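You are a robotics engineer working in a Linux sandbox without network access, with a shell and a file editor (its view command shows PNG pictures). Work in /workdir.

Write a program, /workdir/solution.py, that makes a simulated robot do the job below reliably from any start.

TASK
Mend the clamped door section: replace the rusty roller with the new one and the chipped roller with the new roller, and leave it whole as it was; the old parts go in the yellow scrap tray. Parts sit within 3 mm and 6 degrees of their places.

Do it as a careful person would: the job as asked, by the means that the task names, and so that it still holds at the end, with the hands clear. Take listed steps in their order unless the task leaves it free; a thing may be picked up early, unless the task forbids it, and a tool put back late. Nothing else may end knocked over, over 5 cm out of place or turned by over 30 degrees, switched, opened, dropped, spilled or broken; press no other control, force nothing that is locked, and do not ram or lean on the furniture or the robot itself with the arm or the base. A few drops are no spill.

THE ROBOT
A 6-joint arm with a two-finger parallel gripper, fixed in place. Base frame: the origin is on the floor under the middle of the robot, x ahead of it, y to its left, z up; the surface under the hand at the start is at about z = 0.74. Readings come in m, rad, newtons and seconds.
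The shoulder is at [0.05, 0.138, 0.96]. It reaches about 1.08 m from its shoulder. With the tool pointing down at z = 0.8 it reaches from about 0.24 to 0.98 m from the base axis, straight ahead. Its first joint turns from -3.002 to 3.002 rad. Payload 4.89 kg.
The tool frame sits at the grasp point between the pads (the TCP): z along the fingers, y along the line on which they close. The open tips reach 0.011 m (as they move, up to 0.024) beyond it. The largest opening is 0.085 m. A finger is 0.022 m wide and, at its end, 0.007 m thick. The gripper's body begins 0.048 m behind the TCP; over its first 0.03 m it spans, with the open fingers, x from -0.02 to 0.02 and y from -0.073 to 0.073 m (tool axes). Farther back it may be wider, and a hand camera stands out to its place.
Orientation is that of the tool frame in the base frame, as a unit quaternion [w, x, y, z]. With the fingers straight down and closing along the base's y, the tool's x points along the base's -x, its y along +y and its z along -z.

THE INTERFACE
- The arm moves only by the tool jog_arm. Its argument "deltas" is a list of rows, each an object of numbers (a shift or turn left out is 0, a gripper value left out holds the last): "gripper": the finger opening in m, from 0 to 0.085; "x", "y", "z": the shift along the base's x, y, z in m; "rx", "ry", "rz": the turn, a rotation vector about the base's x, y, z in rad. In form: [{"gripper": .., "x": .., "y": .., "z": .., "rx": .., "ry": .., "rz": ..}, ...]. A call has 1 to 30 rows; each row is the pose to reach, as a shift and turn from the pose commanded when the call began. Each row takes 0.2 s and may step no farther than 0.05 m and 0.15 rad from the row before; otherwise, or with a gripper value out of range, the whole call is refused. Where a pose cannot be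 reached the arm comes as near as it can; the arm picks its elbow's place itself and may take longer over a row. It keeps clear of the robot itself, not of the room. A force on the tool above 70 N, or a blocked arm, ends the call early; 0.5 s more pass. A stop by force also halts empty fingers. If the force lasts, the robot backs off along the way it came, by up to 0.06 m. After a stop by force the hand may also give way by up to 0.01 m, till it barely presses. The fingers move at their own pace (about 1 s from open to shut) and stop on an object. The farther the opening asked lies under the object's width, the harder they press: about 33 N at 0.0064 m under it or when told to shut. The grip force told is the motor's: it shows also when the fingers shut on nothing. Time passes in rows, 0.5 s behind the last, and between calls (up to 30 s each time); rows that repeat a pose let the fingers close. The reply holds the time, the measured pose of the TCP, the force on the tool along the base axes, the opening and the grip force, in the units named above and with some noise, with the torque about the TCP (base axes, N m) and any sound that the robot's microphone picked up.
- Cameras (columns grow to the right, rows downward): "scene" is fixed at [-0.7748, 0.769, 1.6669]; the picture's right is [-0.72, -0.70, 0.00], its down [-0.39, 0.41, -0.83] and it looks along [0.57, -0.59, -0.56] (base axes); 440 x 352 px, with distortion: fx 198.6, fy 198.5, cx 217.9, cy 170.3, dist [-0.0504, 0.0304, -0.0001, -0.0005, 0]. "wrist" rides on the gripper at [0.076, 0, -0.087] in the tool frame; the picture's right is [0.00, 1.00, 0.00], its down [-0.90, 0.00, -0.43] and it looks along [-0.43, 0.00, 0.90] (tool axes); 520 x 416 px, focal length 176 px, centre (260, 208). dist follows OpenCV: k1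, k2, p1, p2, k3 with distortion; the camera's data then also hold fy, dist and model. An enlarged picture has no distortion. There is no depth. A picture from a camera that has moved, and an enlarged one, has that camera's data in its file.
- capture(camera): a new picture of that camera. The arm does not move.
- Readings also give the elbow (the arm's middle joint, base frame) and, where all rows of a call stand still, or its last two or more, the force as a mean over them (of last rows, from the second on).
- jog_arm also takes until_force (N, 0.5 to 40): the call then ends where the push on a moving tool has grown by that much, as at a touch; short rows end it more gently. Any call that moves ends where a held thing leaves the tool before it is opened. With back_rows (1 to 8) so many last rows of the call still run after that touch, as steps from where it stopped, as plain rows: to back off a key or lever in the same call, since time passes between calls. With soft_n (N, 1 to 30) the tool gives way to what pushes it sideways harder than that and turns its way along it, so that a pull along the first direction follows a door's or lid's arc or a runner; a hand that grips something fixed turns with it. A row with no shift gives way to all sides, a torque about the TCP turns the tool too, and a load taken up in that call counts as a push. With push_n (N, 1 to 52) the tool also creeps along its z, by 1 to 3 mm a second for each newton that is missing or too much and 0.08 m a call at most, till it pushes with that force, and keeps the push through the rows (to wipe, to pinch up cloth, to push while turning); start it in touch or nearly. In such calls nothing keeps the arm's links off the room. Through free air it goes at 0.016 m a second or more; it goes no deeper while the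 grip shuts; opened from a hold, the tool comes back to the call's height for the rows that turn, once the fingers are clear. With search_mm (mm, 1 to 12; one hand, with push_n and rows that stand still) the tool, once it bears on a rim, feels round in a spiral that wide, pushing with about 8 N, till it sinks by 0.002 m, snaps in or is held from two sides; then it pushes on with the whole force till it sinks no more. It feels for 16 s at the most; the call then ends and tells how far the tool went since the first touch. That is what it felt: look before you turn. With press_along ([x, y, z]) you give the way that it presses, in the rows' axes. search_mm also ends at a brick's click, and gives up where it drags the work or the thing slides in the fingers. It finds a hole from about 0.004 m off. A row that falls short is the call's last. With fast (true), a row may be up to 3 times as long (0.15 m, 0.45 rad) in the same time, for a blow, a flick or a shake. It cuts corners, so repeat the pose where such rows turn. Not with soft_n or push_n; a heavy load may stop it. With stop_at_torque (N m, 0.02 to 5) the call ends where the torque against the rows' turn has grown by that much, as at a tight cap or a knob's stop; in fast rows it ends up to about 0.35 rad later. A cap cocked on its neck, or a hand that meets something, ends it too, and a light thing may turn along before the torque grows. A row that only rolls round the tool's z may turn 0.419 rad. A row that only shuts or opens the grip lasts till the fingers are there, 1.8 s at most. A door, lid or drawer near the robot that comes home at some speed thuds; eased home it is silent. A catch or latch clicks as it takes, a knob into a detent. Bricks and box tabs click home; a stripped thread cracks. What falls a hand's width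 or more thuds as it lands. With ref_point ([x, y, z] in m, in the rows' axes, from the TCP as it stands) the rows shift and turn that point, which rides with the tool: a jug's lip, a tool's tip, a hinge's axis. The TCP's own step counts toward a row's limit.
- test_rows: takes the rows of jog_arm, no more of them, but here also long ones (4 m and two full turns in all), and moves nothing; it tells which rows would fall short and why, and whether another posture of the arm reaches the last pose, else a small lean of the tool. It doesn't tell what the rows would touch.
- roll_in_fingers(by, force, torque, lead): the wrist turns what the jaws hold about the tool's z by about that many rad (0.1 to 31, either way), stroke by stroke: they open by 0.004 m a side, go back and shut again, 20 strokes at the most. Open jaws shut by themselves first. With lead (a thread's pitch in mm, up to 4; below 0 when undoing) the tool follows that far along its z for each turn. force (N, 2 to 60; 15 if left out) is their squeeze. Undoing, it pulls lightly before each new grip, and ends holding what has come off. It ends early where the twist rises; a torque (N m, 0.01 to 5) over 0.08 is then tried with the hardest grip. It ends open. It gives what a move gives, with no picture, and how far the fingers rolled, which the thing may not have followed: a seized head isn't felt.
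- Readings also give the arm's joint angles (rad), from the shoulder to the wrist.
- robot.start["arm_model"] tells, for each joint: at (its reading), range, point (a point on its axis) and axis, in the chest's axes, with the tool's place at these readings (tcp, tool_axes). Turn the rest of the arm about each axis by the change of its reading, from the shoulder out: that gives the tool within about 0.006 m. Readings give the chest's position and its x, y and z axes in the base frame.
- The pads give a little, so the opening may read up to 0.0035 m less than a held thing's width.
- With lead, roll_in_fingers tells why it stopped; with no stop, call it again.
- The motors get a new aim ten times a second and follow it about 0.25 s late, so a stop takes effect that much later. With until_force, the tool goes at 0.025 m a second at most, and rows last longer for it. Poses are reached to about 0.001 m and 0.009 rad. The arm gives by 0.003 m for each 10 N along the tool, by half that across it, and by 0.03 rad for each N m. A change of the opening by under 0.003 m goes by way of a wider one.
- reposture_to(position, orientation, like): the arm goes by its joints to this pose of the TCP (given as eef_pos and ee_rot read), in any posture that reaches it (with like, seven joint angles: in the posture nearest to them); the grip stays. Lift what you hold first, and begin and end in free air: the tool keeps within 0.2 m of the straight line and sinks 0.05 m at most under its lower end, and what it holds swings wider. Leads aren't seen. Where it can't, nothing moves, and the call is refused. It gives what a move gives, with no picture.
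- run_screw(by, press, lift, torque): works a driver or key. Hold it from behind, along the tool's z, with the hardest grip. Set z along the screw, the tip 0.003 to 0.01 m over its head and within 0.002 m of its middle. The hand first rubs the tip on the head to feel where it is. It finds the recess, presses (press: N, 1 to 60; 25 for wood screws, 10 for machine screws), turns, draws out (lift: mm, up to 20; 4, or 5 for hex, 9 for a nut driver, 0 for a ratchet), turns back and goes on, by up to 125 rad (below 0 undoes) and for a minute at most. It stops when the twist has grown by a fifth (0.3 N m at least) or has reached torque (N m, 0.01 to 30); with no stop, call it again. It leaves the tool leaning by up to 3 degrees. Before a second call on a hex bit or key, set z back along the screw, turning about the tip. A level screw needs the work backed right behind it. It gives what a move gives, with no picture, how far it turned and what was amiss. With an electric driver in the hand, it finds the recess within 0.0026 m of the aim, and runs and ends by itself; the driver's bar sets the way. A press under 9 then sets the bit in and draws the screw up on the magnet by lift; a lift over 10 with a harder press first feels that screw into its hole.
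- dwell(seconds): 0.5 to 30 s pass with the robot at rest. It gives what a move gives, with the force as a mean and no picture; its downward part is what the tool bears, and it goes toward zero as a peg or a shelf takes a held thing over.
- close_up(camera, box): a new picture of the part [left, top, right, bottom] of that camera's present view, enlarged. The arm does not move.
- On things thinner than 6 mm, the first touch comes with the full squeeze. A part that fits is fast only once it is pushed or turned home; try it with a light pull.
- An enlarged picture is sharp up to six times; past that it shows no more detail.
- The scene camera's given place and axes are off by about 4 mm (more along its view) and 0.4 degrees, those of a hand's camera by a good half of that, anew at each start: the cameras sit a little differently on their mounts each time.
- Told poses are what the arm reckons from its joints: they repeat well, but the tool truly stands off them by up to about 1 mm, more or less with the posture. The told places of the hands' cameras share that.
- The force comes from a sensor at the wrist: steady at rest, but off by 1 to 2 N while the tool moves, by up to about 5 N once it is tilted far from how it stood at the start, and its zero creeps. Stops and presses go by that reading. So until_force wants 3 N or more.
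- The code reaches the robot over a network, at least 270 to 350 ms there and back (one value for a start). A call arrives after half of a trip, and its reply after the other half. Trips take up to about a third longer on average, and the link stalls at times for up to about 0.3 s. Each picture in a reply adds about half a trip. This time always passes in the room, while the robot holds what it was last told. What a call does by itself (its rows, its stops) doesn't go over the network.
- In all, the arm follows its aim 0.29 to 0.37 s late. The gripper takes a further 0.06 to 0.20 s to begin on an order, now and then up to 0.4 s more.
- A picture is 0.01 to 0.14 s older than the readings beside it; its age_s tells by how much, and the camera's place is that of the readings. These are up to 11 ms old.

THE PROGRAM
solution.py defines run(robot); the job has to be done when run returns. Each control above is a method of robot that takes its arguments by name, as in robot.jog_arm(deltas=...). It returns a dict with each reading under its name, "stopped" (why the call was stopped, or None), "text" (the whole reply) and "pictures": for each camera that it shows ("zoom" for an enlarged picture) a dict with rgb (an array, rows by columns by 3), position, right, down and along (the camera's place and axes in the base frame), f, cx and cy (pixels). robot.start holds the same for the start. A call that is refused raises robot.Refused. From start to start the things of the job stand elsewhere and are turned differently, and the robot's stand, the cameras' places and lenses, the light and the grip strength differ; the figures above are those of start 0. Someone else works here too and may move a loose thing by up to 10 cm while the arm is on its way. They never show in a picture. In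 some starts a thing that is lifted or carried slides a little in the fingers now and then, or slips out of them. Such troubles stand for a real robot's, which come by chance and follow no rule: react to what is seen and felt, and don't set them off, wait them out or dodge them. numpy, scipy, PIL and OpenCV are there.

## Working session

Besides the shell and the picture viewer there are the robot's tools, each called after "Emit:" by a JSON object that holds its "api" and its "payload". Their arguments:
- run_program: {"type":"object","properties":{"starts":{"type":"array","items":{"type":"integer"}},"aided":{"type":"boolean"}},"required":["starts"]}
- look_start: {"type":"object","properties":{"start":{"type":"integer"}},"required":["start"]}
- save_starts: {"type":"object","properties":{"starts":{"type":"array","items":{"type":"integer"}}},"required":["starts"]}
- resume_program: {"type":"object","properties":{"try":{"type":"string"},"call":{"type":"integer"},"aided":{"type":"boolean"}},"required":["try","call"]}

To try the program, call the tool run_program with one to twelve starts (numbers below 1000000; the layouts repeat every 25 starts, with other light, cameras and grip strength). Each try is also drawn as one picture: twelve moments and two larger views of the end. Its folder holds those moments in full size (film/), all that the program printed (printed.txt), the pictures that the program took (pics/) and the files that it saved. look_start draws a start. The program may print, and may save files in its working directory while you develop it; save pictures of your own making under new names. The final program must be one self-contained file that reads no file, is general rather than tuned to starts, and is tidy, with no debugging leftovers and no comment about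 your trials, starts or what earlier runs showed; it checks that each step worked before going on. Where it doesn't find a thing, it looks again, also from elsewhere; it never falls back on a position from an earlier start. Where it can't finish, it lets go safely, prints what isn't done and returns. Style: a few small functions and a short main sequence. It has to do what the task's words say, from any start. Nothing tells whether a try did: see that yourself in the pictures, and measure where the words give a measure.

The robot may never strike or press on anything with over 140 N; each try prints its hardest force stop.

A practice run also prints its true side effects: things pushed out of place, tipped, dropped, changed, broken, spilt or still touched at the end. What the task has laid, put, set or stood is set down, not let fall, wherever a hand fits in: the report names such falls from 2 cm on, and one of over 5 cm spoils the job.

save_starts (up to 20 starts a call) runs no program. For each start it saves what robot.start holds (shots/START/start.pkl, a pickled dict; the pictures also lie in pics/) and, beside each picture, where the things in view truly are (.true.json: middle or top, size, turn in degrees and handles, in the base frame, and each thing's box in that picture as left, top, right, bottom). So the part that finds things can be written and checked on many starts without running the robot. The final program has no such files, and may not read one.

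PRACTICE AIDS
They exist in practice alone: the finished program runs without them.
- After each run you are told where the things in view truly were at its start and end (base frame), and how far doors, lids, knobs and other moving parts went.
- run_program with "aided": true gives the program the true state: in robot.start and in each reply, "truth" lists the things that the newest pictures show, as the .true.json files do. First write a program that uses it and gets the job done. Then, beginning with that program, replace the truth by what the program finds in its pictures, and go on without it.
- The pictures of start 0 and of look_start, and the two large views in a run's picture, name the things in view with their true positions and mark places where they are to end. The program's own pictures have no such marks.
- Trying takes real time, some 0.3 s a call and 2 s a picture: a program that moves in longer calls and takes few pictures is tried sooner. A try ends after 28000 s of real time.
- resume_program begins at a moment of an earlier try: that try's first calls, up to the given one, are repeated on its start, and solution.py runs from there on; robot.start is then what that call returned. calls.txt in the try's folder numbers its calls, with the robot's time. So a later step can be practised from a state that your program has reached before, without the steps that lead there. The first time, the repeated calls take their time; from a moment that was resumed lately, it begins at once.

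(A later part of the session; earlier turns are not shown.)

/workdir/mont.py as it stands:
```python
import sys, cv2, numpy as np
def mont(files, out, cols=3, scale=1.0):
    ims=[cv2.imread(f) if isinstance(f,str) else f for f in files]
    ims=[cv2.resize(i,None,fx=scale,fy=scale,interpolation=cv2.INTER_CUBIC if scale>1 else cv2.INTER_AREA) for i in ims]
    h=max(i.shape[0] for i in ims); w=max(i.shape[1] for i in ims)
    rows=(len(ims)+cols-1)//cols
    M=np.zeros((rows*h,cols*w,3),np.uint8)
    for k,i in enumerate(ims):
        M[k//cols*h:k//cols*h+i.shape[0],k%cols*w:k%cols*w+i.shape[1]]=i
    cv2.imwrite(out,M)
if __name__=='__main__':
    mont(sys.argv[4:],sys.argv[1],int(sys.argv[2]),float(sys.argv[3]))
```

```bash
cd /workdir && sed -n 460,920p job.py
```

```text
    """The ways to grip a loose part, each as tool pose, points on the tool, cost and opening."""
    points = part.points
    for turn in np.radians(range(0, 360, 15)):
        x, y, _ = carry(frame(yaw=-turn), points).T
        opening = min(0.085, np.ptp(x) + PLAY * (1.5 if part.upset else 1))
        on_tool, tip = hand(opening), fingertip(np.ptp(x))
        for shift, lean in product(np.linspace(y.min() - 0.004, y.max() + 0.004, 9), np.arange(-0.6, 0.61, 0.15)):
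            grip = frame(yaw=turn) @ frame((x.min() + x.max()) / 2, shift, 0.011 * abs(lean) - 0.8 * part.size[2], roll=lean)
            grip = grip @ frame(z=tip) @ DOWN
            aside, _, deep = carry(inv(grip), points).T
            bite = np.minimum(0.011 - abs(aside), tip - deep)
            if bite.max() > 0.002 and opening > np.ptp(x) + 0.006:
                hold = 0.8 * np.ptp(x) - 0.5 * np.ptp(x[bite > 0.002]) + 0.015 * np.exp(-bite.max() / 0.004)
                slant = 0.005 * abs(lean) + 0.006 * abs(np.sin(2 * turn))
                yield part.pose @ grip, on_tool, hold + slant + 0.08 * abs(shift - y.mean()), opening


def covered(view, pose, x=0.02, y=0.02):
    """How much of the tray's floor round a roller's pose is hidden by something."""
    points = carry(pose, cloud((-x, x), (-y, y), (-0.008, -0.008)))
    return 1 - yellow(view.colours(points)).sum() / len(points)


def tray_place(arm, site):
    """A pose in the free half of the tray, tipped up as far as the arm's reach asks for."""
    view = locate(arm, site, site.tray).view
    flat = min((site.tray.pose @ frame(0, y, -0.007) for y in (0.033, -0.031)), key=lambda T: max(covered(view, T), 0.2))
    heel = frame(0, -0.0225, -0.019)
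    for lean in np.arange(0, 0.9, 0.05):
        pose = flat @ heel @ frame(roll=lean) @ inv(heel)
        if arm.reaches(pose @ WHEEL_GRIP, frame(z=0.09) @ pose @ WHEEL_GRIP):
            return pose
    raise Miss("the scrap tray is out of reach")


# ---------------------------------------------------------------- handling

def travel(arm, goal, height=CLEAR, gripper=None):
    """Goes up, over at that height, and down to a pose."""
    arm.rise(height)
    arm.go(frame(z=max(0, height - goal[2, 3])) @ goal, gripper)
    arm.go(goal)


def ferry(arm, site, pose, height=CLEAR):
    """Carries the load toward a pose by way of the bench before the door, where a fall does least harm."""
    for tool in (arm.aim, pose @ inv(arm.hold)):
        y = (inv(site.door) @ tool @ arm.hold)[1, 3]
        arm.go(arm.within_reach(frame(*(LANE - y) * site.door[:2, 1], height - tool[2, 3]) @ tool))


def take(arm, part, grip, last_look=False, opening=None):
    """Comes down on a part and grips it; with an opening given, its width in the fingers is not known."""
    part.upset = True
    travel(arm, part.pose @ grip @ frame(z=-0.035 if last_look else -0.06), gripper=opening or part.width + PLAY)
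    if last_look:
        recheck(arm, part)
        arm.go(part.pose @ grip @ frame(z=-0.03))
    arm.feel(part.pose @ grip, 6, 0.003)
    if apart(arm.pose, part.pose @ grip) > 0.006:
        raise Miss(f"the fingers met something on their way to the {part.name}")
    arm.grip(0)
    if arm.width < 0.002 or (not opening and abs(arm.width - part.width) > 0.005):
        raise Miss(f"the {part.name} is not in the fingers")
    # The fingers centre and square the part between them; what it is off by along their faces stays.
    off = inv(arm.pose) @ part.pose @ grip
    arm.load, arm.hold = part, nudge([off[0, 3], 0, off[2, 3], 0, rotvec(off)[1], 0]) @ inv(grip)
    part.upset = False


def pull(arm, goal, step):
    """Draws the load out of its seat, and lets go of it if it is stuck."""
    if arm.feel(goal, 35, step):
        name = arm.load.name
        arm.release()
        raise Miss(f"the {name} is stuck")


def set_down(arm, pose):
    """Lowers the load to a pose till it bears on something, and lets go."""
    goal = pose @ inv(arm.hold)
    travel(arm, frame(z=0.025) @ goal)
    if not arm.feel(frame(z=-0.012) @ goal, 3, 0.0015):
        raise Miss(f"the {arm.load.name} found nothing to rest on")
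    arm.release()
    arm.go(arm.aim @ frame(z=-0.02))
    arm.rise(CLEAR)


def grip_strip(arm, site, doubt=0.0):
    take(arm, site.strip, STRIP_GRIP, opening=doubt and STRIP.width + PLAY + 2 * doubt)


def hemmed_in(site):
    """Whether the strip lies so close before the door that no finger fits in between."""
    return -0.08 < (inv(site.door) @ site.strip.pose)[1, 3] < -0.022


def relocate_strip(arm, site):
    """Looks for the strip; from close before the door it is drawn away under the shut fingers."""
    locate(arm, site, site.strip)
    if hemmed_in(site):
        x, y, _ = (inv(site.door) @ site.strip.pose)[:3, 3]
        tool = level(site.door @ frame(x, min(y, -0.038)), BENCH + fingertip(0)) @ DOWN
        travel(arm, frame(z=0.04) @ tool, gripper=0)
        arm.feel(frame(z=0.005) @ tool, 4)
        arm.move(frame(*(-0.1 - y) * site.door[:3, 1]) @ arm.aim, 0.004, push_n=6)
        locate(arm, site, site.strip)


def lay_strip_flat(arm, site):
    """Brings a fallen strip to its parking place, and tips it over if it is on its side."""
    grip_strip(arm, site, 0.007)
    on_side = arm.width < 0.019
    set_down(arm, site.parking)
    if on_side:
        upright = replace(site.strip, pose=site.parking @ frame(z=0.01))
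        take(arm, upright, frame(z=0.004) @ STRIP_GRIP, opening=0.034)
        set_down(arm, site.parking @ frame(z=0.008, roll=-0.8))
    site.strip.pose = site.parking


def flip_strip(arm, site):
    """Hangs the strip from one end, lays it on its other face as it pivots between the pads, and swaps its ends back."""
    def by_end(x, z, lean):
        return frame(x, 0, z, pitch=lean) @ frame(z=0.012) @ STRIP_GRIP

    take(arm, site.strip, by_end(-0.165, -0.005, -0.7), opening=0.044)
    arm.rise(BENCH + 0.42)
    for lean in np.linspace(-0.7, 1.05, 8):
        arm.go(site.parking @ by_end(-0.185, 0.39, lean))
    for slope in np.linspace(0.2, 1.5, 11):
        x, z = 0.36 * np.sin(slope) + 0.04 * slope - 0.25, 0.36 * np.cos(slope) - 0.014
        arm.go(site.parking @ by_end(x, z, min(1.05, 2 * np.cos(slope))))
    arm.feel(frame(z=-0.03) @ arm.aim, 5)
    arm.release()
    site.strip.pose = site.parking
    grip_strip(arm, site, 0.007)
    set_down(arm, site.parking @ frame(yaw=np.pi))
    site.strip.pose = site.parking


def find_strip(arm, site):
    """Measures the loose strip; one that is not in its place with the grooves up is sought and put right."""
    for remedy in (relocate_strip, lay_strip_flat, flip_strip, None):
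        try:
            if hemmed_in(site):
                raise Miss("the cover strip lies too close to the door")
            guess = level(site.strip.pose, ground(site, site.strip) + STRIP.size[2])
            site.strip.pose, _ = measure(arm, GROOVED_STRIP, guess)
            return
        except Miss:
            if remedy is None:
                raise
            remedy(arm, site)


def take_strip(arm, site):
    if apart(site.strip.pose, site.strip_seat) > 0.002:
        find_strip(arm, site)
    grip_strip(arm, site)
    pull(arm, frame(z=0.02) @ arm.aim, 0.003)


def way_out(arm, clearance, part, grip, points):
    """The move that takes a gripped part away from what stands close by it."""
    tool, points = part.pose @ grip, np.vstack([points, carry(inv(grip), part.points[::7])])
    ways = [(frame(far * np.cos(turn), far * np.sin(turn), 0.003) @ tool, points, 0.15 * far)
            for far in (0, 0.035) for turn in np.radians(range(0, 360, 30))]
    return roomiest(arm, clearance, ways, 0.03 * part.upset)[0] @ inv(tool)


def lay_ready(arm, site, part, guise, x, turns):
    """Takes a loose part, seen in some guise, where the fingers have room, and lays it flat on free bench."""
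    clearance = elbow_room(guise.view, site, guise.pose, 0.2, guise)
    # Each attempt asks for another margin, so that a grip that has failed is not all that is tried.
    tool, points, _, opening = roomiest(arm, clearance, loose_grips(guise), (0.012, 0.004, 0.008, 0.002)[site.attempt % 4])
    if clearance(carry(tool, points)) < -0.004:
        raise Miss(f"there is no room for the fingers at the {part.name}")
    grip, tipped = inv(guise.pose) @ tool, np.eye(4)
    shift = way_out(arm, clearance, guise, grip, points)
    # A roller that looks narrow stands on edge.
    if part.width == NEW.width and opening < 0.06:
        grip, tipped, turns = frame(z=0.022) @ grip, frame(z=-0.012, roll=0.8) @ frame(z=0.019), (0,)
    place = free_place(arm, site, guise, tipped @ grip, (x, LANE), turns) @ tipped
    arm.go(frame(z=0.1) @ guise.pose @ grip @ frame(z=-0.06), opening)
    try:
        take(arm, guise, grip, not guise.upset, opening)
        pull(arm, shift @ arm.aim, 0.003)
        pull(arm, frame(z=0.02) @ arm.aim, 0.004)
        arm.rise(CLEAR)
        ferry(arm, site, place)
        set_down(arm, place)
    finally:
        part.pose = guise.pose


def lies_face_down(arm, site, roller):
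    """Whether a new roller shows another face after a fall than before any."""
    if site.face is None:
        site.face = mottling(arm, site, roller)
    return bool(arm.losses) and np.mean(mottling(arm, site, roller) * site.face) < 0.3


def flip_roller(arm, site, roller, x):
    """Turns a roller over in two quarter turns by way of its back edge; without room for that, lays it along the lane."""
    middle, quarter = replace(roller, pose=roller.pose @ frame(z=-0.0095)), frame(roll=-np.pi / 2)
    grip = frame(roll=0.7) @ frame(z=fingertip(roller.width) + 0.002) @ DOWN
    if not all(has_room(arm, site, roller, middle.pose @ turn @ grip, hand) for turn in (np.eye(4), quarter)):
        return lay_ready(arm, site, roller, roller, x, (np.pi / 2, -np.pi / 2))
    roller.upset = True
    for height in (0.0225, 0.0095):
        take(arm, middle, grip)
        set_down(arm, level(middle.pose, BENCH + height) @ quarter)
        middle.pose = level(middle.pose, BENCH + height)


def take_loose_roller(arm, site, roller, pocket):
    """Takes a roller by its wheel end; one that lies elsewhere, askew or face down is first laid before the pocket."""
    for handling in range(9):
        stray = replace(roller, boxes=None, spot=partial(spot_stray, site, arm.losses + [roller.pose]))
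        found = locate(arm, site, roller, *[stray] * roller.upset)
        off = inv(pocket) @ found.pose
        ready = not roller.upset and abs(off[0, 3]) < 0.2 and off[1, 3] < 0 and abs(heading(off)) < 0.9
        if found is stray:
            site.strays.append(stray.pose)
        # It fits either way up, so turning it back is given up rather than the job.
        elif roller.name == NEW.name and handling < 5 and site.attempt < 7 and lies_face_down(arm, site, roller):
            flip_roller(arm, site, roller, 0.05 * (-1) ** handling)
            continue
        elif ready and has_room(arm, site, roller, roller.pose @ WHEEL_GRIP, fingers):
            return take(arm, roller, WHEEL_GRIP, last_look=True)
        lay_ready(arm, site, roller, found, along_door(site, pocket), (0, -0.8, 0.8, -1.6, 1.6))
    raise Miss(f"the {roller.name} could not be laid ready")


def take_standing_rivet(arm, site, rivet):
    """Takes a rivet that stands on its tip, or lays over one that stands on its head; tells whether it is held."""
    take(arm, rivet, RIVET_GRIP, opening=rivet.width + PLAY)
    if arm.width < 0.01:
        place = free_place(arm, site, rivet, RIVET_GRIP, (along_door(site, rivet.pose), LANE))
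        set_down(arm, place @ frame(z=-0.034, roll=0.8) @ frame(z=0.04))
    return arm.load is not None


def take_fallen_rivet(arm, site, rivet):
    """Gets a fallen rivet upright into the fingers; a lying one is taken at a slant, on free bench if need be."""
    def lost(guise, reach):
        def test(view, pose):
            others = [end.rivet.pose for end in site.ends if end.rivet is not rivet]
            return guise.test(view, pose) and close_to(pose, places, reach) and not close_to(pose, others, 0.02)

        places = arm.losses + [rivet.pose]
        return replace(guise, pose=rivet.pose, test=test, upset=True)

    grip = frame(pitch=0.7) @ frame(-0.006, 0, 0.0188, -np.pi / 2) @ DOWN
    # A head that shows no shaft is taken for a standing rivet's, and at every other attempt for a half hidden one's.
    for shaftless in (RIVET if site.attempt % 2 else RIVET_HEAD, RIVET, RIVET, RIVET):
        found = locate(arm, site, lost(LYING_RIVET, 0.3), lost(shaftless, 0.15))
        rivet.pose, rivet.upset, tool = found.pose, True, found.pose @ grip
        if found.name == RIVET.name:
            if take_standing_rivet(arm, site, rivet):
                return
        elif found.name == LYING_RIVET.name and has_room(arm, site, found, tool, hand):
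            take(arm, found, grip)
            arm.load, arm.hold = rivet, arm.hold @ frame(0.0055, 0, 0.0009, pitch=np.radians(81)) @ frame(yaw=-np.pi / 2)
            return arm.rise(CLEAR)
        else:
            lay_ready(arm, site, rivet, found, np.clip(along_door(site, found.pose), -0.1, 0.1), (0, np.pi))
    raise Miss("the rivet could not be laid ready")


def find_rivet(arm, site, end):
    """The hole that a rivet is in; one that has fallen is stood in the block."""
    for hole in sorted((end.rivet_seat, site.stand), key=lambda hole: apart(hole, end.rivet.pose)):
        if apart(hole, end.rivet.pose) < 0.003 and not end.rivet.upset:
            return hole
        arm.rise(CLEAR + 0.04)
        if arm.hover(hole, 0.1) and yellow(arm.zoom(hole, 0.04).tint(hole, 0, 0, 0.004), 1.9):
            return hole
    take_fallen_rivet(arm, site, end.rivet)
    let_go(arm, site)
    return site.stand


def draw_rivet(arm, rivet, hole):
    rivet.pose = hole
    take(arm, rivet, RIVET_GRIP)
    pull(arm, frame(z=0.03) @ arm.aim, 0.004)


def push_rivet(arm, site, hole, force):
    if apart(level(arm.load.pose, hole[2, 3]), hole) > 0.02:
        ferry(arm, site, hole, CLEAR + 0.015)
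    travel(arm, frame(z=0.034) @ hole @ inv(arm.hold), CLEAR + 0.015)
    if not arm.push_in(hole, DOWNWARD, force, 0.013):
        raise Miss("the rivet did not go into its hole")


def let_go(arm, site):
    """Puts down safely what is still held."""
    if not arm.load:
        return
    if arm.load.name == RIVET.name:
        push_rivet(arm, site, site.stand, 5)
        arm.release()
    elif arm.load.name == STRIP.name:
        set_down(arm, site.parking)
    else:
        set_down(arm, free_place(arm, site, arm.load, inv(arm.hold), (along_door(site, arm.pose), LANE)))


# ---------------------------------------------------------------- the steps
# Each step can be begun again after a miss, with or without its part in the fingers.

def survey(arm, site):
    """Finds the door, the rivet block, a parking place for the strip and the rusty end."""
    site.door = find_door(arm)
    site.block.pose = calibrate(arm, locate(arm, site, site.block).pose)
    site.stand = site.block.pose @ frame(HOLES[1], 0, 0.011)
    site.door, views = measure(arm, DOOR, site.door)
    site.strip.pose = site.strip_seat = site.door @ frame(z=0.014)

    def redness(pocket):
        red, green, _ = min(views, key=lambda view: apart(view.camera, pocket)).tint(pocket, 0, -0.0165, 0.004)
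        return red / green

    pockets = sorted((site.door @ frame(x, -0.0105, -0.005) for x in (-0.165, 0.165)), key=redness, reverse=True)
    for end, pocket in zip(site.ends, pockets):
        end.pocket, end.rivet_seat = pocket, pocket @ frame(0, 0.0105, 0.016)
        end.worn.pose, end.rivet.pose = pocket, end.rivet_seat
    site.parking = free_place(arm, site, STRIP, STRIP_GRIP, (0, -0.26))


def park_strip(arm, site):
    if not arm.load:
        take_strip(arm, site)
    set_down(arm, site.parking)


def park_rivet(arm, site, end):
    let_go(arm, site)
    if find_rivet(arm, site, end) is end.rivet_seat:
        draw_rivet(arm, end.rivet, end.rivet_seat)
        let_go(arm, site)


def scrap_roller(arm, site, end):
    def scrapped():
        tray = locate(arm, site, site.tray)
        return covered(tray.view, tray.pose @ frame(z=-0.007), 0.05, 0.07) > 0.07 + 0.18 * site.ends.index(end)

    # One that has fallen into the tray is taken out and set down anew, unless there is no getting hold of it.
    if site.attempt > 4 and not arm.load and scrapped():
        return
    place = tray_place(arm, site)
    if not arm.load and apart(end.worn.pose, end.pocket) < 0.025:
        take(arm, end.worn, WHEEL_GRIP)
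        pull(arm, end.pocket @ frame(y=-0.045) @ inv(arm.hold), 0.003)
    elif not arm.load:
        take_loose_roller(arm, site, end.worn, end.pocket)
        arm.rise(CLEAR)
    ferry(arm, site, place)
    travel(arm, frame(z=0.08) @ place @ inv(arm.hold))
    if not is_tray(arm.zoom(site.tray.pose, 0.2), site.tray.pose):
        raise Miss("the scrap tray has moved")
    set_down(arm, place)
    end.worn.upset = True
    if not scrapped():
        raise Miss(f"the {end.worn.name} is not in the tray")


def insert_roller(arm, site, end):
    let_go(arm, site)
    take_loose_roller(arm, site, end.new, end.pocket)
    gripped = seen_hold(arm)
    seat = end.pocket @ frame(z=0.0008)
    mouth = seat @ frame(y=-0.04) @ inv(arm.hold)
    travel(arm, mouth, mouth[2, 3] + 0.004)
    if apart(seen_hold(arm), gripped) > 0.001:
        raise Miss("the new roller has slid in the fingers")
    if not arm.push_in(seat, seat[:3, 1], 6, 0.003):
        arm.go(mouth)
        raise Miss("the new roller did not go into its pocket")
    arm.release()


def refit_rivet(arm, site, end):
    let_go(arm, site)
    draw_rivet(arm, end.rivet, find_rivet(arm, site, end))
    push_rivet(arm, site, end.rivet_seat, 20)
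    if not arm.snapped:
        raise Miss("the rivet did not snap home")
    arm.release()


def refit_strip(arm, site):
    let_go(arm, site)
    take_strip(arm, site)
    for turn in (0, 0.007, -0.007):
        seat = site.strip_seat @ frame(yaw=turn)
        travel(arm, frame(z=0.02) @ seat @ inv(arm.hold))
        if arm.push_in(seat, DOWNWARD, 12, 0.005) and arm.snapped:
            break
    else:
        raise Miss("the cover strip did not snap home")
    arm.release()
    site.strip.pose, _ = measure(arm, GROOVED_STRIP, site.strip_seat)
    if apart(site.strip.pose, site.strip_seat) > 0.002:
        raise Miss("the cover strip sits askew")


def withdraw(arm, site):
    """Ends with the hand empty and clear; what cannot be put away is lowered where it is."""
    if arm.load and site.attempt > 2:
        arm.feel(frame(z=BENCH - arm.load.pose[2, 3]) @ arm.aim, 3)
        arm.release()
    let_go(arm, site)
    arm.rise(BENCH + 0.3)


def insist(arm, site, step, *arguments):
    """Tries a step till it works, a few times at most; tells whether it did."""
    for site.attempt in range(10):
        try:
            if site.attempt:
                if not arm.load:
                    arm.release()
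                arm.rise(CLEAR)
            step(arm, site, *arguments)
            return True
        except (Miss, arm.robot.Refused) as miss:
            print(f"Miss: {miss}")
    return False


def run(robot):
    arm = Arm(robot)
    ends = [SimpleNamespace(worn=replace(worn), new=replace(NEW), rivet=replace(RIVET)) for worn in (RUSTY, CHIPPED)]
    site = SimpleNamespace(ends=ends, strip=replace(STRIP), tray=replace(TRAY), block=replace(BLOCK), face=None, strays=[])
    site.things = [site.strip, site.tray, site.block] + [part for end in ends for part in (end.worn, end.new, end.rivet)]
    steps = [("find the door section", survey), ("take off the cover strip", park_strip)]
    for end in ends:
        steps += [(f"draw the {end.worn.name}'s rivet", park_rivet, end),
                  (f"put the {end.worn.name} in the tray", scrap_roller, end),
                  ("slide a new roller in", insert_roller, end),
                  ("push its rivet home", refit_rivet, end)]
    steps.append(("put the cover strip back", refit_strip))
    while steps and insist(arm, site, *steps[0][1:]):
        steps.pop(0)
    insist(arm, site, withdraw)
    print("Not done: " + "; ".join(step[0] for step in steps) if steps else "The door section is mended.")
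```

```bash
cd /workdir && cat lg.sh rv.py log.py trace.py; wc -l runs/052_start104/log.txt; grep -n "== drop\|Miss" runs/052_start104/log.txt; cat runs/052_start104/printed.txt
```

```text
#!/bin/bash
# lg.sh run from to
awk "/$2/,/$3/" runs/$1/log.txt | grep -v "< fit\|< best_fit" | sed 's/new roller/NR/g; s/  */ /g; s/until_force/uf/' | cut -c1-${W:-130}
from dev import *
import pickle,glob,re
from mont import mont
def load(run):
    f=glob.glob(f'/workdir/runs/{run}*/pics.pkl')[-1]; d=pickle.load(open(f,'rb'))
    m=re.search(r'cal \[([^\]]*)\]',open(f.replace('pics.pkl','log.txt')).read().replace('\n ',' '))
    d['C']=nudge(np.array(m.group(1).split(),float)) if m else np.eye(4)
    d['views']=[View(p,p.get('C',d['C'])) for p in d['pics']]
    return d
def draw(v,items=(),label=''):
    im=v.rgb[...,::-1].astype(np.uint8).copy()
    for k,(o,P) in enumerate(items):
        for x,y in v.pixel(carry(P,o[:,0])):
            if abs(x)<3000 and abs(y)<3000: cv2.circle(im,(int(round(x)),int(round(y))),1,[(0,0,255),(0,255,0),(255,0,0)][k%3],-1)
    im=im[::-1,::-1].copy(); cv2.putText(im,str(label),(5,18),0,0.6,(255,0,255),2); return im
if __name__=='__main__':
    import sys
    d=load(sys.argv[1]); ks=list(map(int,sys.argv[2:])) or range(len(d['views']))
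    ims=[draw(d['views'][k],label=k) for k in ks]
    mont(ims,'v/m.png',3 if len(ims)<10 else 4 if len(ims)<17 else 7,1 if len(ims)<10 else 0.75 if len(ims)<17 else 0.45)


# ================= development harness =================
import time as _time, traceback as _tb, pickle as _pk
_LOG = open('log.txt', 'w'); _S = {'D': np.eye(4), 'n': 0, 'depth': 0, 'pics': [], 'arm': None, 'true': {}}
def _p(T):
    E = inv(_S['D']) @ T
    return '(%.4f %.4f %.4f y%.1f)' % (*E[:3, 3], np.degrees(heading(E)))
def _fmt(x):
    if isinstance(x, np.ndarray) and x.shape == (4, 4): return _p(x) if x[2, 3] > 0.5 else 'rel' + _fmt(np.r_[x[:3, 3]]) + 'lean%.0f' % np.degrees(np.arccos(min(1, abs(x[2, 2]))))
    if isinstance(x, np.ndarray): return np.array2string(x, precision=4, suppress_small=True) if x.size < 10 else '..'
    if isinstance(x, float): return '%.4f' % x
    if hasattr(x, 'name'): return x.name + ('' if x.pose is None else _p(x.pose))
    if isinstance(x, (tuple, list)): return '[' + ' '.join(map(_fmt, x)) + ']' if len(x) < 7 else '[..]'
    return str(x) if isinstance(x, (str, int, bool, type(None), np.bool_)) else '.'
def note(*a):
    print('  ' * _S['depth'] + ' '.join(map(_fmt, a)), file=_LOG, flush=True)
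def _true(r, radius):
    return [f"{t['name'][:7]}{_p(frame(*t.get('centre', t.get('top')), np.radians(t.get('yaw', 0))))}t{t.get('tilt')}" for t in r.get('truth') or []
            if t.get('tilt') is not None and np.linalg.norm(np.array(t.get('centre', t.get('top'))) - _S['tcp']) < radius]
class _Proxy:
    def __init__(s, r): s._r = r; s.start = r.start; s.Refused = r.Refused
    def __getattr__(s, name):
        def call(**k):
            r = getattr(s._r, name)(**k); _S['n'] += 1; arm = _S['arm']
            if name in ('close_up', 'capture'):
                pic = list(r['pictures'].values())[0]
                _S['pics'].append(dict(pic, n=_S['n'], T=arm.pose, C=arm.correction, truth=r.get('truth'), load=arm.load and arm.load.name, hold=arm.hold, solids=_S.get('site') and solids(_S['site']), tag=_S.get('tag')))
                note(f"#{_S['n']} pic{len(_S['pics'])-1}", *_true(r, 0.1))
                if arm.load and r.get('truth'):
                    P = arm.load.pose
                    near = [t for t in r['truth'] if t.get('tilt') is not None and t['name'].endswith(arm.load.name[-5:]) and np.linalg.norm(np.array(t['centre']) - P[:3, 3]) < 0.04]
                    for t in near: note('HELD', t['name'], carry(inv(P), t['centre']) + [0, 0, arm.load.size[2] / 2], 'tilt', t['tilt'], 'want %.0f' % np.degrees(np.arccos(min(1, P[2, 2]))))
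            elif 'eef_pos' in r:
                T = frame(*r['eef_pos']); T[:3, :3] = Rotation.from_quat(np.roll(r['ee_rot'], -1)).as_matrix(); _S['tcp'] = T[:3, 3]
                F = _S['D'][:3, :3].T @ r['force']
                extra = {a: b for a, b in r.items() if a not in _S['keys'] and not a.startswith(('joints allow', 'stop', 'mean', 'heard')) and a not in ('stopped', 'text', 'pictures', 'truth')}
                snd = [l for l in r['text'].splitlines() if 'sound' in l.lower() or 'hear' in l.lower()]
                note(f"#{_S['n']} t{r['clock']:.0f}", name[:3], len(k.get('deltas', [])), *[f'{a}={b}' for a, b in k.items() if a != 'deltas'], T @ inv(DOWN), 'lean%.0f' % np.degrees(np.arccos(min(1, -T[2, 2]))),
                     'F(%.1f %.1f %.1f)' % tuple(F), 'w%.4f' % r['gripper_width'], (r['stopped'] or '')[:48], *snd, 'EXTRA ' + str(extra) if extra else '')
            return r
        return call
def _wrap(f, name, quiet=False):
    def g(*a, **k):
        if not quiet: note('>', name, *[x for x in a if _fmt(x) != '.'])
        _S['depth'] += 1
        try: r = f(*a, **k)
        except Exception as e:
            _S['depth'] -= 1; note('!', name, repr(e)); raise
        _S['depth'] -= 1
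        if name == 'find_door': _S['D'] = level(r, 0)
        if name == 'measure' and a[1] is DOOR: note('door moved by', r[0]); _S['D'] = level(r[0], 0)
        if name == 'calibrate': note('cal', np.r_[a[0].correction[:3, 3], rotvec(a[0].correction)])
        if r is not None: note('<', name, r)
        return r
    return g
for _n in _TRACE: globals()[_n] = _wrap(globals()[_n], _n, _n in ('fit', 'covered', 'seen_hold', 'loose_grip'))
_fit = fit
def fit(views, outline, pose, reach=0.004, free=(0, 1, 5)):
    r = _fit(views, outline, pose, reach, free)
    import sys as _sys
    if _sys._getframe(1).f_code.co_name != '<genexpr>': note('< fit', r)
    return r
best_fit = _wrap(best_fit, 'best_fit', True)
_init, _feel = Arm.__init__, Arm.feel
def _init2(self, robot): _S['arm'] = self; _init(self, robot)
def _feel2(self, goal, force, step=0.002):
    if self.load and force != 6 and force != 35 and self.robot.start.get('truth') is not None: self.zoom(self.pose @ frame(z=0.025), 0.04)
    return _feel(self, goal, force, step)
Arm.__init__, Arm.feel = _init2, _feel2
_run = run
def run(robot):
    _S['keys'] = set(robot.start); _S['tcp'] = np.array(robot.start['eef_pos'])
    try: _run(_Proxy(robot))
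    except Exception: note(_tb.format_exc()); print('CRASH', _tb.format_exc()[-70:].splitlines()[-1])
    _pk.dump({'pics': _S['pics'], 'D': _S['D']}, open('pics.pkl', 'wb'))
_TRACE = 'find_door locate calibrate measure seen_hold free_place covered tray_place take set_down take_strip relocate_strip take_standing_rivet lay_strip_flat flip_strip lay_ready flip_roller lies_face_down has_room take_loose_roller take_fallen_rivet find_rivet draw_rivet push_rivet let_go survey park_strip park_rivet scrap_roller insert_roller refit_rivet refit_strip'.split()
970 runs/052_start104/log.txt
117:== drop 0
307:  ! take Miss('the rusty roller is not where it was')
308:! take_loose_roller Miss('the rusty roller is not where it was')
375:== drop 1
432:      ! set_down Miss('the arm fell short')
433:    ! lay_ready Miss('the arm fell short')
434:  ! take_loose_roller Miss('the arm fell short')
435:! scrap_roller Miss('the arm fell short')
492:      ! take Miss('the fingers met something on their way to the rusty roller')
493:    ! lay_ready Miss('the fingers met something on their way to the rusty roller')
494:  ! take_loose_roller Miss('the fingers met something on their way to the rusty roller')
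495:! scrap_roller Miss('the fingers met something on their way to the rusty roller')
535:      ! take Miss('the fingers met something on their way to the rusty roller')
536:    ! lay_ready Miss('the fingers met something on their way to the rusty roller')
537:  ! take_loose_roller Miss('the fingers met something on their way to the rusty roller')
538:! scrap_roller Miss('the fingers met something on their way to the rusty roller')
578:    ! take Miss('the fingers met something on their way to the rusty roller')
579:  ! lay_ready Miss('the fingers met something on their way to the rusty roller')
580:! take_loose_roller Miss('the fingers met something on their way to the rusty roller')
610:    ! take Miss('the fingers met something on their way to the rusty roller')
611:  ! lay_ready Miss('the fingers met something on their way to the rusty roller')
612:! take_loose_roller Miss('the fingers met something on their way to the rusty roller')
643:    ! take Miss('the rusty roller is not in the fingers')
644:  ! lay_ready Miss('the rusty roller is not in the fingers')
645:! take_loose_roller Miss('the rusty roller is not in the fingers')
770:  ! lay_ready Miss('there is no room for the fingers at the rusty roller')
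771:! take_loose_roller Miss('there is no room for the fingers at the rusty roller')
901:  ! lay_ready Miss('there is no room for the fingers at the rusty roller')
902:! take_loose_roller Miss('there is no room for the fingers at the rusty roller')
941:    ! take Miss('the fingers met something on their way to the rusty roller')
942:  ! lay_ready Miss('the fingers met something on their way to the rusty roller')
943:! take_loose_roller Miss('the fingers met something on their way to the rusty roller')
968:    ! take Miss('the arm fell short')
969:  ! lay_ready Miss('the arm fell short')
970:! take_loose_roller Miss('the arm fell short')
roller 0 pic 13 (-87, -145, 9, 'yaw', -66, 'tilt', 0) tray [ 0.306 -0.03 ] True calls 62 (307, 1, 13, 'yaw', -6, 'tilt', 0)
Miss: the rusty roller is not where it was
roller 1 pic 38 (282, -89, 13, 'yaw', 12, 'tilt', 0) tray [ 0.306 -0.03 ] Miss: the arm fell short
Miss: the rusty roller slipped out of the fingers
Miss: the fingers met something on their way to the rusty roller
Miss: the fingers met something on their way to the rusty roller
True calls 62 (-89, -126, 25, 'yaw', 1, 'tilt', 22)
Miss: the fingers met something on their way to the rusty roller
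Miss: the fingers met something on their way to the rusty roller
Miss: the rusty roller is not in the fingers
Miss: there is no room for the fingers at the rusty roller
Miss: there is no room for the fingers at the rusty roller
Miss: the fingers met something on their way to the rusty roller
Miss: the arm fell short
```

```bash
cd /workdir && sed -n 375,620p runs/052_start104/log.txt | grep -v "< fit\|< best_fit" | cut -c1-170
```

```text
== drop 1
#191 t397 jog 3 (0.2884 -0.0421 0.8917 y0.3) lean0 F(-0.1 -0.3 -0.4) w0.0825  
#192 t399 jog 5 (0.2878 -0.0193 1.0399 y-0.2) lean0 F(-0.2 -0.1 -0.4) w0.0825  
#193 pic38
#194 t401 jog 3 (0.2879 -0.0193 1.0398 y-0.2) lean0 F(-0.5 -0.2 -0.5) w0.0851  
> scrap_roller
  > tray_place
    > locate scrap tray(0.3063 -0.0305 0.7700 y-5.2)
      #195 t403 jog 2 (0.3064 -0.0306 1.0399 y-0.2) lean0 F(-0.6 0.1 -0.5) w0.0851  
      #196 pic39
    < locate scrap tray(0.3041 -0.0401 0.7700 y-4.0)
    < covered 0.0000
    < covered 0.2917
  < tray_place (0.3065 -0.0072 0.7630 y-4.0)
  > take_loose_roller rusty roller(0.2874 -0.0189 0.8469 y0.3) (-0.1650 -0.0105 0.7870 y-0.0)
    > locate rusty roller(0.2874 -0.0189 0.8469 y0.3) rusty roller(0.2874 -0.0189 0.8469 y0.3)
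      #197 t405 jog 2 (0.2876 -0.0193 1.0398 y0.1) lean0 F(-0.1 -0.5 -0.9) w0.0851  
      #198 pic40
      #199 t407 jog 3 (0.2829 -0.0894 1.0404 y0.3) lean0 F(-0.3 0.1 -0.9) w0.0851  
      #200 pic41
    < locate rusty roller(0.2828 -0.0888 0.7590 y12.7)
    > lay_ready rusty roller(0.2828 -0.0888 0.7590 y12.7) rusty roller(0.2828 -0.0888 0.7590 y12.7) -0.1650 [0 -0.8000 0.8000 -1.6000 1.6000]
      > free_place rusty roller(0.2828 -0.0888 0.7590 y12.7) rel[ 0.     -0.0052  0.0054]lean0 [-0.1650 -0.1300] [0 -0.8000 0.8000 -1.6000 1.6000]
        #201 t412 jog 11 (-0.0822 -0.1800 1.0391 y0.1) lean0 F(-0.3 -0.3 0.5) w0.0851  
        #202 pic42
      < free_place (-0.0900 -0.1300 0.7590 y0.0)
      #203 t417 jog 12 (0.2842 -0.0941 0.9247 y-77.4) lean0 F(-0.8 -0.2 0.0) w0.0764  
      > take rusty roller(0.2828 -0.0888 0.7590 y12.7) rel[ 0.     -0.0052  0.0054]lean0 False 0.0765
        #204 t418 jog 3 (0.2834 -0.0939 0.8520 y-77.3) lean0 F(0.2 -0.5 0.1) w0.0764  
        #205 t420 jog 2 (0.2838 -0.0937 0.8245 y-77.3) lean0 F(-0.6 -0.1 0.2) w0.0764  
        #206 t425 jog 22 until_force=6 (0.2840 -0.0932 0.7642 y-77.3) lean0 F(-0.4 -0.1 -0.1) w0.0764  
        #207 t431 jog 3 (0.2855 -0.0937 0.7650 y-78.1) lean0 F(2.8 0.3 1.3) w0.0587  
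      #208 t435 jog 13 until_force=35 (0.2949 -0.0603 0.7665 y-78.1) lean0 F(4.5 -1.3 -2.3) w0.0576  
      #209 t437 jog 7 until_force=35 (0.2948 -0.0605 0.7848 y-78.2) lean0 F(3.7 -0.1 -4.4) w0.0576  
      #210 t439 jog 5 (0.2929 -0.0601 0.8516 y-77.4) lean0 F(-0.5 -0.5 -2.9) w0.0564  
      #211 t441 jog 5 (0.2931 -0.1347 0.8516 y-77.4) lean0 F(-0.3 0.1 -2.3) w0.0564  
      #212 t446 jog 21 (-0.0884 -0.1354 0.8514 y-90.2) lean0 F(0.0 -0.3 -2.2) w0.0564  
      > set_down (-0.0900 -0.1300 0.7590 y0.0)
        #213 t447 jog 2 (-0.0883 -0.1354 0.8515 y-90.2) lean0 F(0.1 -0.2 -2.7) w0.0564  
        #214 t449 jog 5 (-0.0880 -0.1323 0.8022 y-89.7) lean5 F(-1.0 -3.4 21.6) w0.0572  
      ! set_down Miss('the arm fell short')
    ! lay_ready Miss('the arm fell short')
  ! take_loose_roller Miss('the arm fell short')
! scrap_roller Miss('the arm fell short')
#215 t451 jog 4 (-0.0884 -0.1356 0.8209 y-89.7) lean0 F(0.1 -0.8 -1.7) w0.0568 stopped in row 4: the held thing left the tool;  
#216 t453 jog 3 (-0.0884 -0.1355 0.8209 y-89.7) lean0 F(-0.6 -0.8 0.2) w0.0709  
#217 t454 jog 2 (-0.0881 -0.1359 0.8520 y-89.7) lean0 F(-0.5 0.1 -1.1) w0.0709  
> scrap_roller
  > tray_place
    > locate scrap tray(0.3041 -0.0401 0.7700 y-4.0)
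      #218 t456 jog 3 (-0.0881 -0.1358 0.8922 y-89.7) lean0 F(-0.6 -0.3 -1.1) w0.0709  
      #219 t461 jog 21 (0.3038 -0.0405 1.0395 y-0.2) lean0 F(-0.9 -0.8 -0.1) w0.0709  
      #220 pic43
      #221 t464 jog 5 (0.1494 0.0003 1.0403 y0.1) lean0 F(-0.4 -0.5 -0.6) w0.0709  
      #222 pic44
      #223 t467 jog 7 (-0.0573 -0.0814 1.0402 y0.1) lean0 F(-0.3 -1.1 -0.4) w0.0709  
      #224 pic45
      #225 t469 jog 2 (-0.0804 -0.0743 1.0399 y0.1) lean0 F(0.1 -0.4 -0.3) w0.0709  
      #226 pic46
    < locate scrap tray(-0.0820 -0.0615 0.7700 y4.3)
    < covered 0.0000
    < covered 0.2569
  < tray_place (-0.0845 -0.0286 0.7630 y4.3)
  > take_loose_roller rusty roller(-0.0900 -0.1304 0.8149 y0.3) (-0.1650 -0.0105 0.7870 y-0.0)
    > locate rusty roller(-0.0900 -0.1304 0.8149 y0.3) rusty roller(-0.0900 -0.1304 0.8149 y0.3)
      #227 t471 jog 3 (-0.0898 -0.1304 1.0401 y0.1) lean0 F(-0.1 0.2 -0.5) w0.0709  
      #228 pic47
    < locate rusty roller(-0.0877 -0.1240 0.7590 y-0.5)
    > lay_ready rusty roller(-0.0877 -0.1240 0.7590 y-0.5) rusty roller(-0.0877 -0.1240 0.7590 y-0.5) -0.1650 [0 -0.8000 0.8000 -1.6000 1.6000]
      > free_place rusty roller(-0.0877 -0.1240 0.7590 y-0.5) rel[-0.      0.0265  0.0061]lean0 [-0.1650 -0.1300] [0 -0.8000 0.8000 -1.6000 1.6000]
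        #229 t475 jog 3 (-0.0828 -0.1794 1.0390 y-0.2) lean0 F(-1.5 -0.5 -0.4) w0.0709  
        #230 pic48
      < free_place (0.2400 -0.1300 0.7590 y0.0)
      #231 t478 jog 5 (-0.0874 -0.0978 0.9252 y-0.2) lean0 F(-0.7 -0.7 -0.3) w0.0732  
      > take rusty roller(-0.0877 -0.1240 0.7590 y-0.5) rel[-0.      0.0265  0.0061]lean0 False 0.0730
        #232 t479 jog 3 (-0.0876 -0.0973 0.8517 y-0.6) lean0 F(-0.6 -0.2 -0.3) w0.0732  
        #233 t481 jog 2 (-0.0875 -0.0972 0.8251 y-0.6) lean0 F(-0.1 0.4 0.1) w0.0732  
        #234 t485 jog 22 until_force=6 (-0.0876 -0.0973 0.7866 y-0.6) lean0 F(-0.1 -0.6 0.6) w0.0732 stopped in row 16: the force on the tool changed 
      ! take Miss('the fingers met something on their way to the rusty roller')
    ! lay_ready Miss('the fingers met something on their way to the rusty roller')
  ! take_loose_roller Miss('the fingers met something on their way to the rusty roller')
! scrap_roller Miss('the fingers met something on their way to the rusty roller')
#235 t487 jog 3 (-0.0876 -0.0972 0.7867 y-0.6) lean0 F(-0.4 -0.3 -0.2) w0.0851  
#236 t488 jog 3 (-0.0877 -0.0977 0.8512 y-0.6) lean0 F(0.0 -0.3 -0.2) w0.0851  
> scrap_roller
  > tray_place
    > locate scrap tray(-0.0820 -0.0615 0.7700 y4.3)
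      #237 t490 jog 3 (-0.0879 -0.0980 0.8913 y-0.6) lean0 F(-0.8 -0.6 -1.0) w0.0851  
      #238 t492 jog 5 (-0.0816 -0.0617 1.0400 y-0.1) lean0 F(-0.2 -0.6 -1.3) w0.0851  
      #239 pic49
    < locate scrap tray(-0.0837 -0.0652 0.7700 y-3.2)
    < covered 0.0000
    < covered 0.3264
  < tray_place (-0.0818 -0.0323 0.7630 y-3.2)
  > take_loose_roller rusty roller(-0.0877 -0.1240 0.7590 y-0.5) (-0.1650 -0.0105 0.7870 y-0.0)
    > locate rusty roller(-0.0877 -0.1240 0.7590 y-0.5) rusty roller(-0.0877 -0.1240 0.7590 y-0.5)
      #240 t494 jog 3 (-0.0873 -0.1232 1.0396 y-0.1) lean0 F(-0.6 -0.1 -0.6) w0.0851  
      #241 pic50
    < locate rusty roller(-0.0884 -0.1245 0.7590 y1.3)
    > lay_ready rusty roller(-0.0884 -0.1245 0.7590 y1.3) rusty roller(-0.0884 -0.1245 0.7590 y1.3) -0.1650 [0 -0.8000 0.8000 -1.6000 1.6000]
      > free_place rusty roller(-0.0884 -0.1245 0.7590 y1.3) rel[0.     0.0027 0.0061]lean0 [-0.1650 -0.1300] [0 -0.8000 0.8000 -1.6000 1.6000]
        #242 t498 jog 3 (-0.0820 -0.1802 1.0388 y-0.1) lean0 F(-0.2 0.1 0.0) w0.0851  
        #243 pic51
      < free_place (0.2400 -0.1300 0.7590 y0.0)
      #244 t501 jog 5 (-0.0884 -0.1215 0.9247 y1.4) lean0 F(-0.3 -0.3 0.4) w0.0732  
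      > take rusty roller(-0.0884 -0.1245 0.7590 y1.3) rel[0.     0.0027 0.0061]lean0 False 0.0730
        #245 t502 jog 3 (-0.0892 -0.1218 0.8518 y1.4) lean0 F(-0.5 -0.4 -0.2) w0.0732  
        #246 t504 jog 2 (-0.0882 -0.1216 0.8257 y1.4) lean0 F(0.0 -0.6 0.4) w0.0732  
        #247 t508 jog 22 until_force=6 (-0.0880 -0.1219 0.7769 y1.3) lean0 F(-1.6 -0.4 1.1) w0.0732 stopped in row 20: the force on the tool changed 
      ! take Miss('the fingers met something on their way to the rusty roller')
    ! lay_ready Miss('the fingers met something on their way to the rusty roller')
  ! take_loose_roller Miss('the fingers met something on their way to the rusty roller')
! scrap_roller Miss('the fingers met something on their way to the rusty roller')
#248 t510 jog 3 (-0.0880 -0.1219 0.7769 y1.4) lean0 F(-0.5 0.1 -0.5) w0.0851  
#249 t512 jog 3 (-0.0882 -0.1219 0.8523 y1.4) lean0 F(-0.8 0.2 -0.6) w0.0851  
> scrap_roller
  > locate scrap tray(-0.0837 -0.0652 0.7700 y-3.2)
    #250 t513 jog 2 (-0.0882 -0.1218 0.8916 y1.4) lean0 F(-0.4 -0.3 -1.0) w0.0851  
    #251 t515 jog 5 (-0.0837 -0.0655 1.0394 y0.0) lean0 F(-0.3 -0.7 -1.8) w0.0851  
    #252 pic52
  < locate scrap tray(-0.0832 -0.0619 0.7700 y3.6)
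  < covered 0.1051
#253 t518 jog 3 (-0.0887 -0.1245 1.0398 y0.0) lean0 F(-0.1 -0.6 -0.4) w0.0851  
#254 pic53
> let_go
> take_loose_roller rusty roller(-0.0884 -0.1245 0.7590 y1.3) (-0.1650 -0.0105 0.7870 y-0.0)
  > locate rusty roller(-0.0884 -0.1245 0.7590 y1.3) rusty roller(-0.0884 -0.1245 0.7590 y1.3)
    #255 t519 jog 2 (-0.0887 -0.1244 1.0397 y0.0) lean0 F(-0.1 -0.8 -0.2) w0.0851  
    #256 pic54
  < locate rusty roller(-0.0891 -0.1249 0.7590 y0.9)
  > lay_ready rusty roller(-0.0891 -0.1249 0.7590 y0.9) rusty roller(-0.0891 -0.1249 0.7590 y0.9) -0.1650 [0 -0.8000 0.8000 -1.6000 1.6000]
    > free_place rusty roller(-0.0891 -0.1249 0.7590 y0.9) rel[-0.      0.0186  0.0061]lean0 [-0.1650 -0.1300] [0 -0.8000 0.8000 -1.6000 1.6000]
      #257 t523 jog 3 (-0.0829 -0.1803 1.0389 y0.0) lean0 F(-0.2 -0.1 -0.6) w0.0851  
      #258 pic55
    < free_place (0.2400 -0.1300 0.7590 y0.0)
    #259 t526 jog 5 (-0.0890 -0.1060 0.9246 y1.1) lean0 F(-0.1 -1.4 0.1) w0.0732  
    > take rusty roller(-0.0891 -0.1249 0.7590 y0.9) rel[-0.      0.0186  0.0061]lean0 False 0.0730
      #260 t527 jog 3 (-0.0888 -0.1066 0.8525 y1.1) lean0 F(-0.9 -0.8 0.0) w0.0732  
      #261 t529 jog 2 (-0.0896 -0.1065 0.8246 y0.5) lean0 F(-0.1 -0.3 0.3) w0.0732  
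      #262 t533 jog 21 until_force=6 (-0.0895 -0.1063 0.7829 y0.5) lean0 F(-0.8 -0.8 0.2) w0.0732 stopped in row 17: the force on the tool changed 
    ! take Miss('the fingers met something on their way to the rusty roller')
  ! lay_ready Miss('the fingers met something on their way to the rusty roller')
! take_loose_roller Miss('the fingers met something on their way to the rusty roller')
#263 t535 jog 3 (-0.0895 -0.1064 0.7829 y0.5) lean0 F(-0.6 -0.6 -0.1) w0.0851  
#264 t536 jog 3 (-0.0898 -0.1062 0.8523 y1.1) lean0 F(-0.2 0.2 -1.0) w0.0851  
> let_go
> take_loose_roller rusty roller(-0.0891 -0.1249 0.7590 y0.9) (-0.1650 -0.0105 0.7870 y-0.0)
  > locate rusty roller(-0.0891 -0.1249 0.7590 y0.9) rusty roller(-0.0891 -0.1249 0.7590 y0.9)
    #265 t538 jog 2 (-0.0896 -0.1063 0.8916 y1.0) lean0 F(-0.6 -0.5 -0.5) w0.0851  
    #266 t540 jog 5 (-0.0889 -0.1250 1.0394 y0.0) lean0 F(0.4 0.2 -1.1) w0.0851  
    #267 pic56
    #268 t542 jog 2 (-0.0889 -0.1250 1.0394 y0.0) lean0 F(-0.2 0.2 -0.9) w0.0851  
    #269 pic57
  < locate rusty roller(-0.0926 -0.1093 0.7590 y3.0)
  > lay_ready rusty roller(-0.0891 -0.1249 0.7590 y0.9) rusty roller(-0.0926 -0.1093 0.7590 y3.0) -0.1650 [0 -0.8000 0.8000 -1.6000 1.6000]
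    > free_place rusty roller(-0.0926 -0.1093 0.7590 y3.0) rel[ 0.     -0.0351  0.0221]lean46 [-0.1650 -0.1300] [0]
      #270 t545 jog 3 (-0.0826 -0.1800 1.0392 y0.0) lean0 F(-1.2 -0.2 -0.3) w0.0851  
      #271 pic58
    < free_place (0.2100 -0.0900 0.7590 y0.0)
    #272 t550 jog 14 (-0.0927 -0.1091 0.9491 y-87.0) lean0 F(-0.8 -0.3 -0.4) w0.0583  
    > take rusty roller(-0.0926 -0.1093 0.7590 y3.0) rel[0.     0.     0.0299]lean0 False 0.0582
      #273 t551 jog 4 (-0.0922 -0.1095 0.8516 y-87.0) lean0 F(-0.9 0.1 0.3) w0.0583  
      #274 t552 jog 2 (-0.0919 -0.1094 0.8489 y-87.0) lean0 F(-0.5 0.2 0.1) w0.0583  
      #275 t558 jog 21 until_force=6 (-0.0930 -0.1089 0.7950 y-87.0) lean0 F(0.1 -1.8 1.5) w0.0580 stopped in row 21: the force on the tool changed 
    ! take Miss('the fingers met something on their way to the rusty roller')
  ! lay_ready Miss('the fingers met something on their way to the rusty roller')
! take_loose_roller Miss('the fingers met something on their way to the rusty roller')
#276 t560 jog 3 (-0.0930 -0.1087 0.7951 y-87.0) lean0 F(-0.4 -0.1 -0.1) w0.0720  
#277 t561 jog 3 (-0.0930 -0.1088 0.8516 y-87.0) lean0 F(-0.6 0.1 -1.2) w0.0720  
> let_go
> take_loose_roller rusty roller(-0.0926 -0.1093 0.7590 y3.0) (-0.1650 -0.0105 0.7870 y-0.0)
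  > locate rusty roller(-0.0926 -0.1093 0.7590 y3.0) rusty roller(-0.0926 -0.1093 0.7590 y3.0)
    #278 t563 jog 3 (-0.0930 -0.1089 0.8920 y-87.0) lean0 F(-0.4 -0.0 -1.0) w0.0720  
    #279 t566 jog 13 (-0.0924 -0.1093 1.0400 y0.0) lean0 F(-0.4 -0.7 -1.2) w0.0720  
    #280 pic59
```

```bash
cd /workdir && python3 rv.py 052_start104 38 39 40 41 42 43 44 45 46 47 48 49
```

```text
(no output)
```

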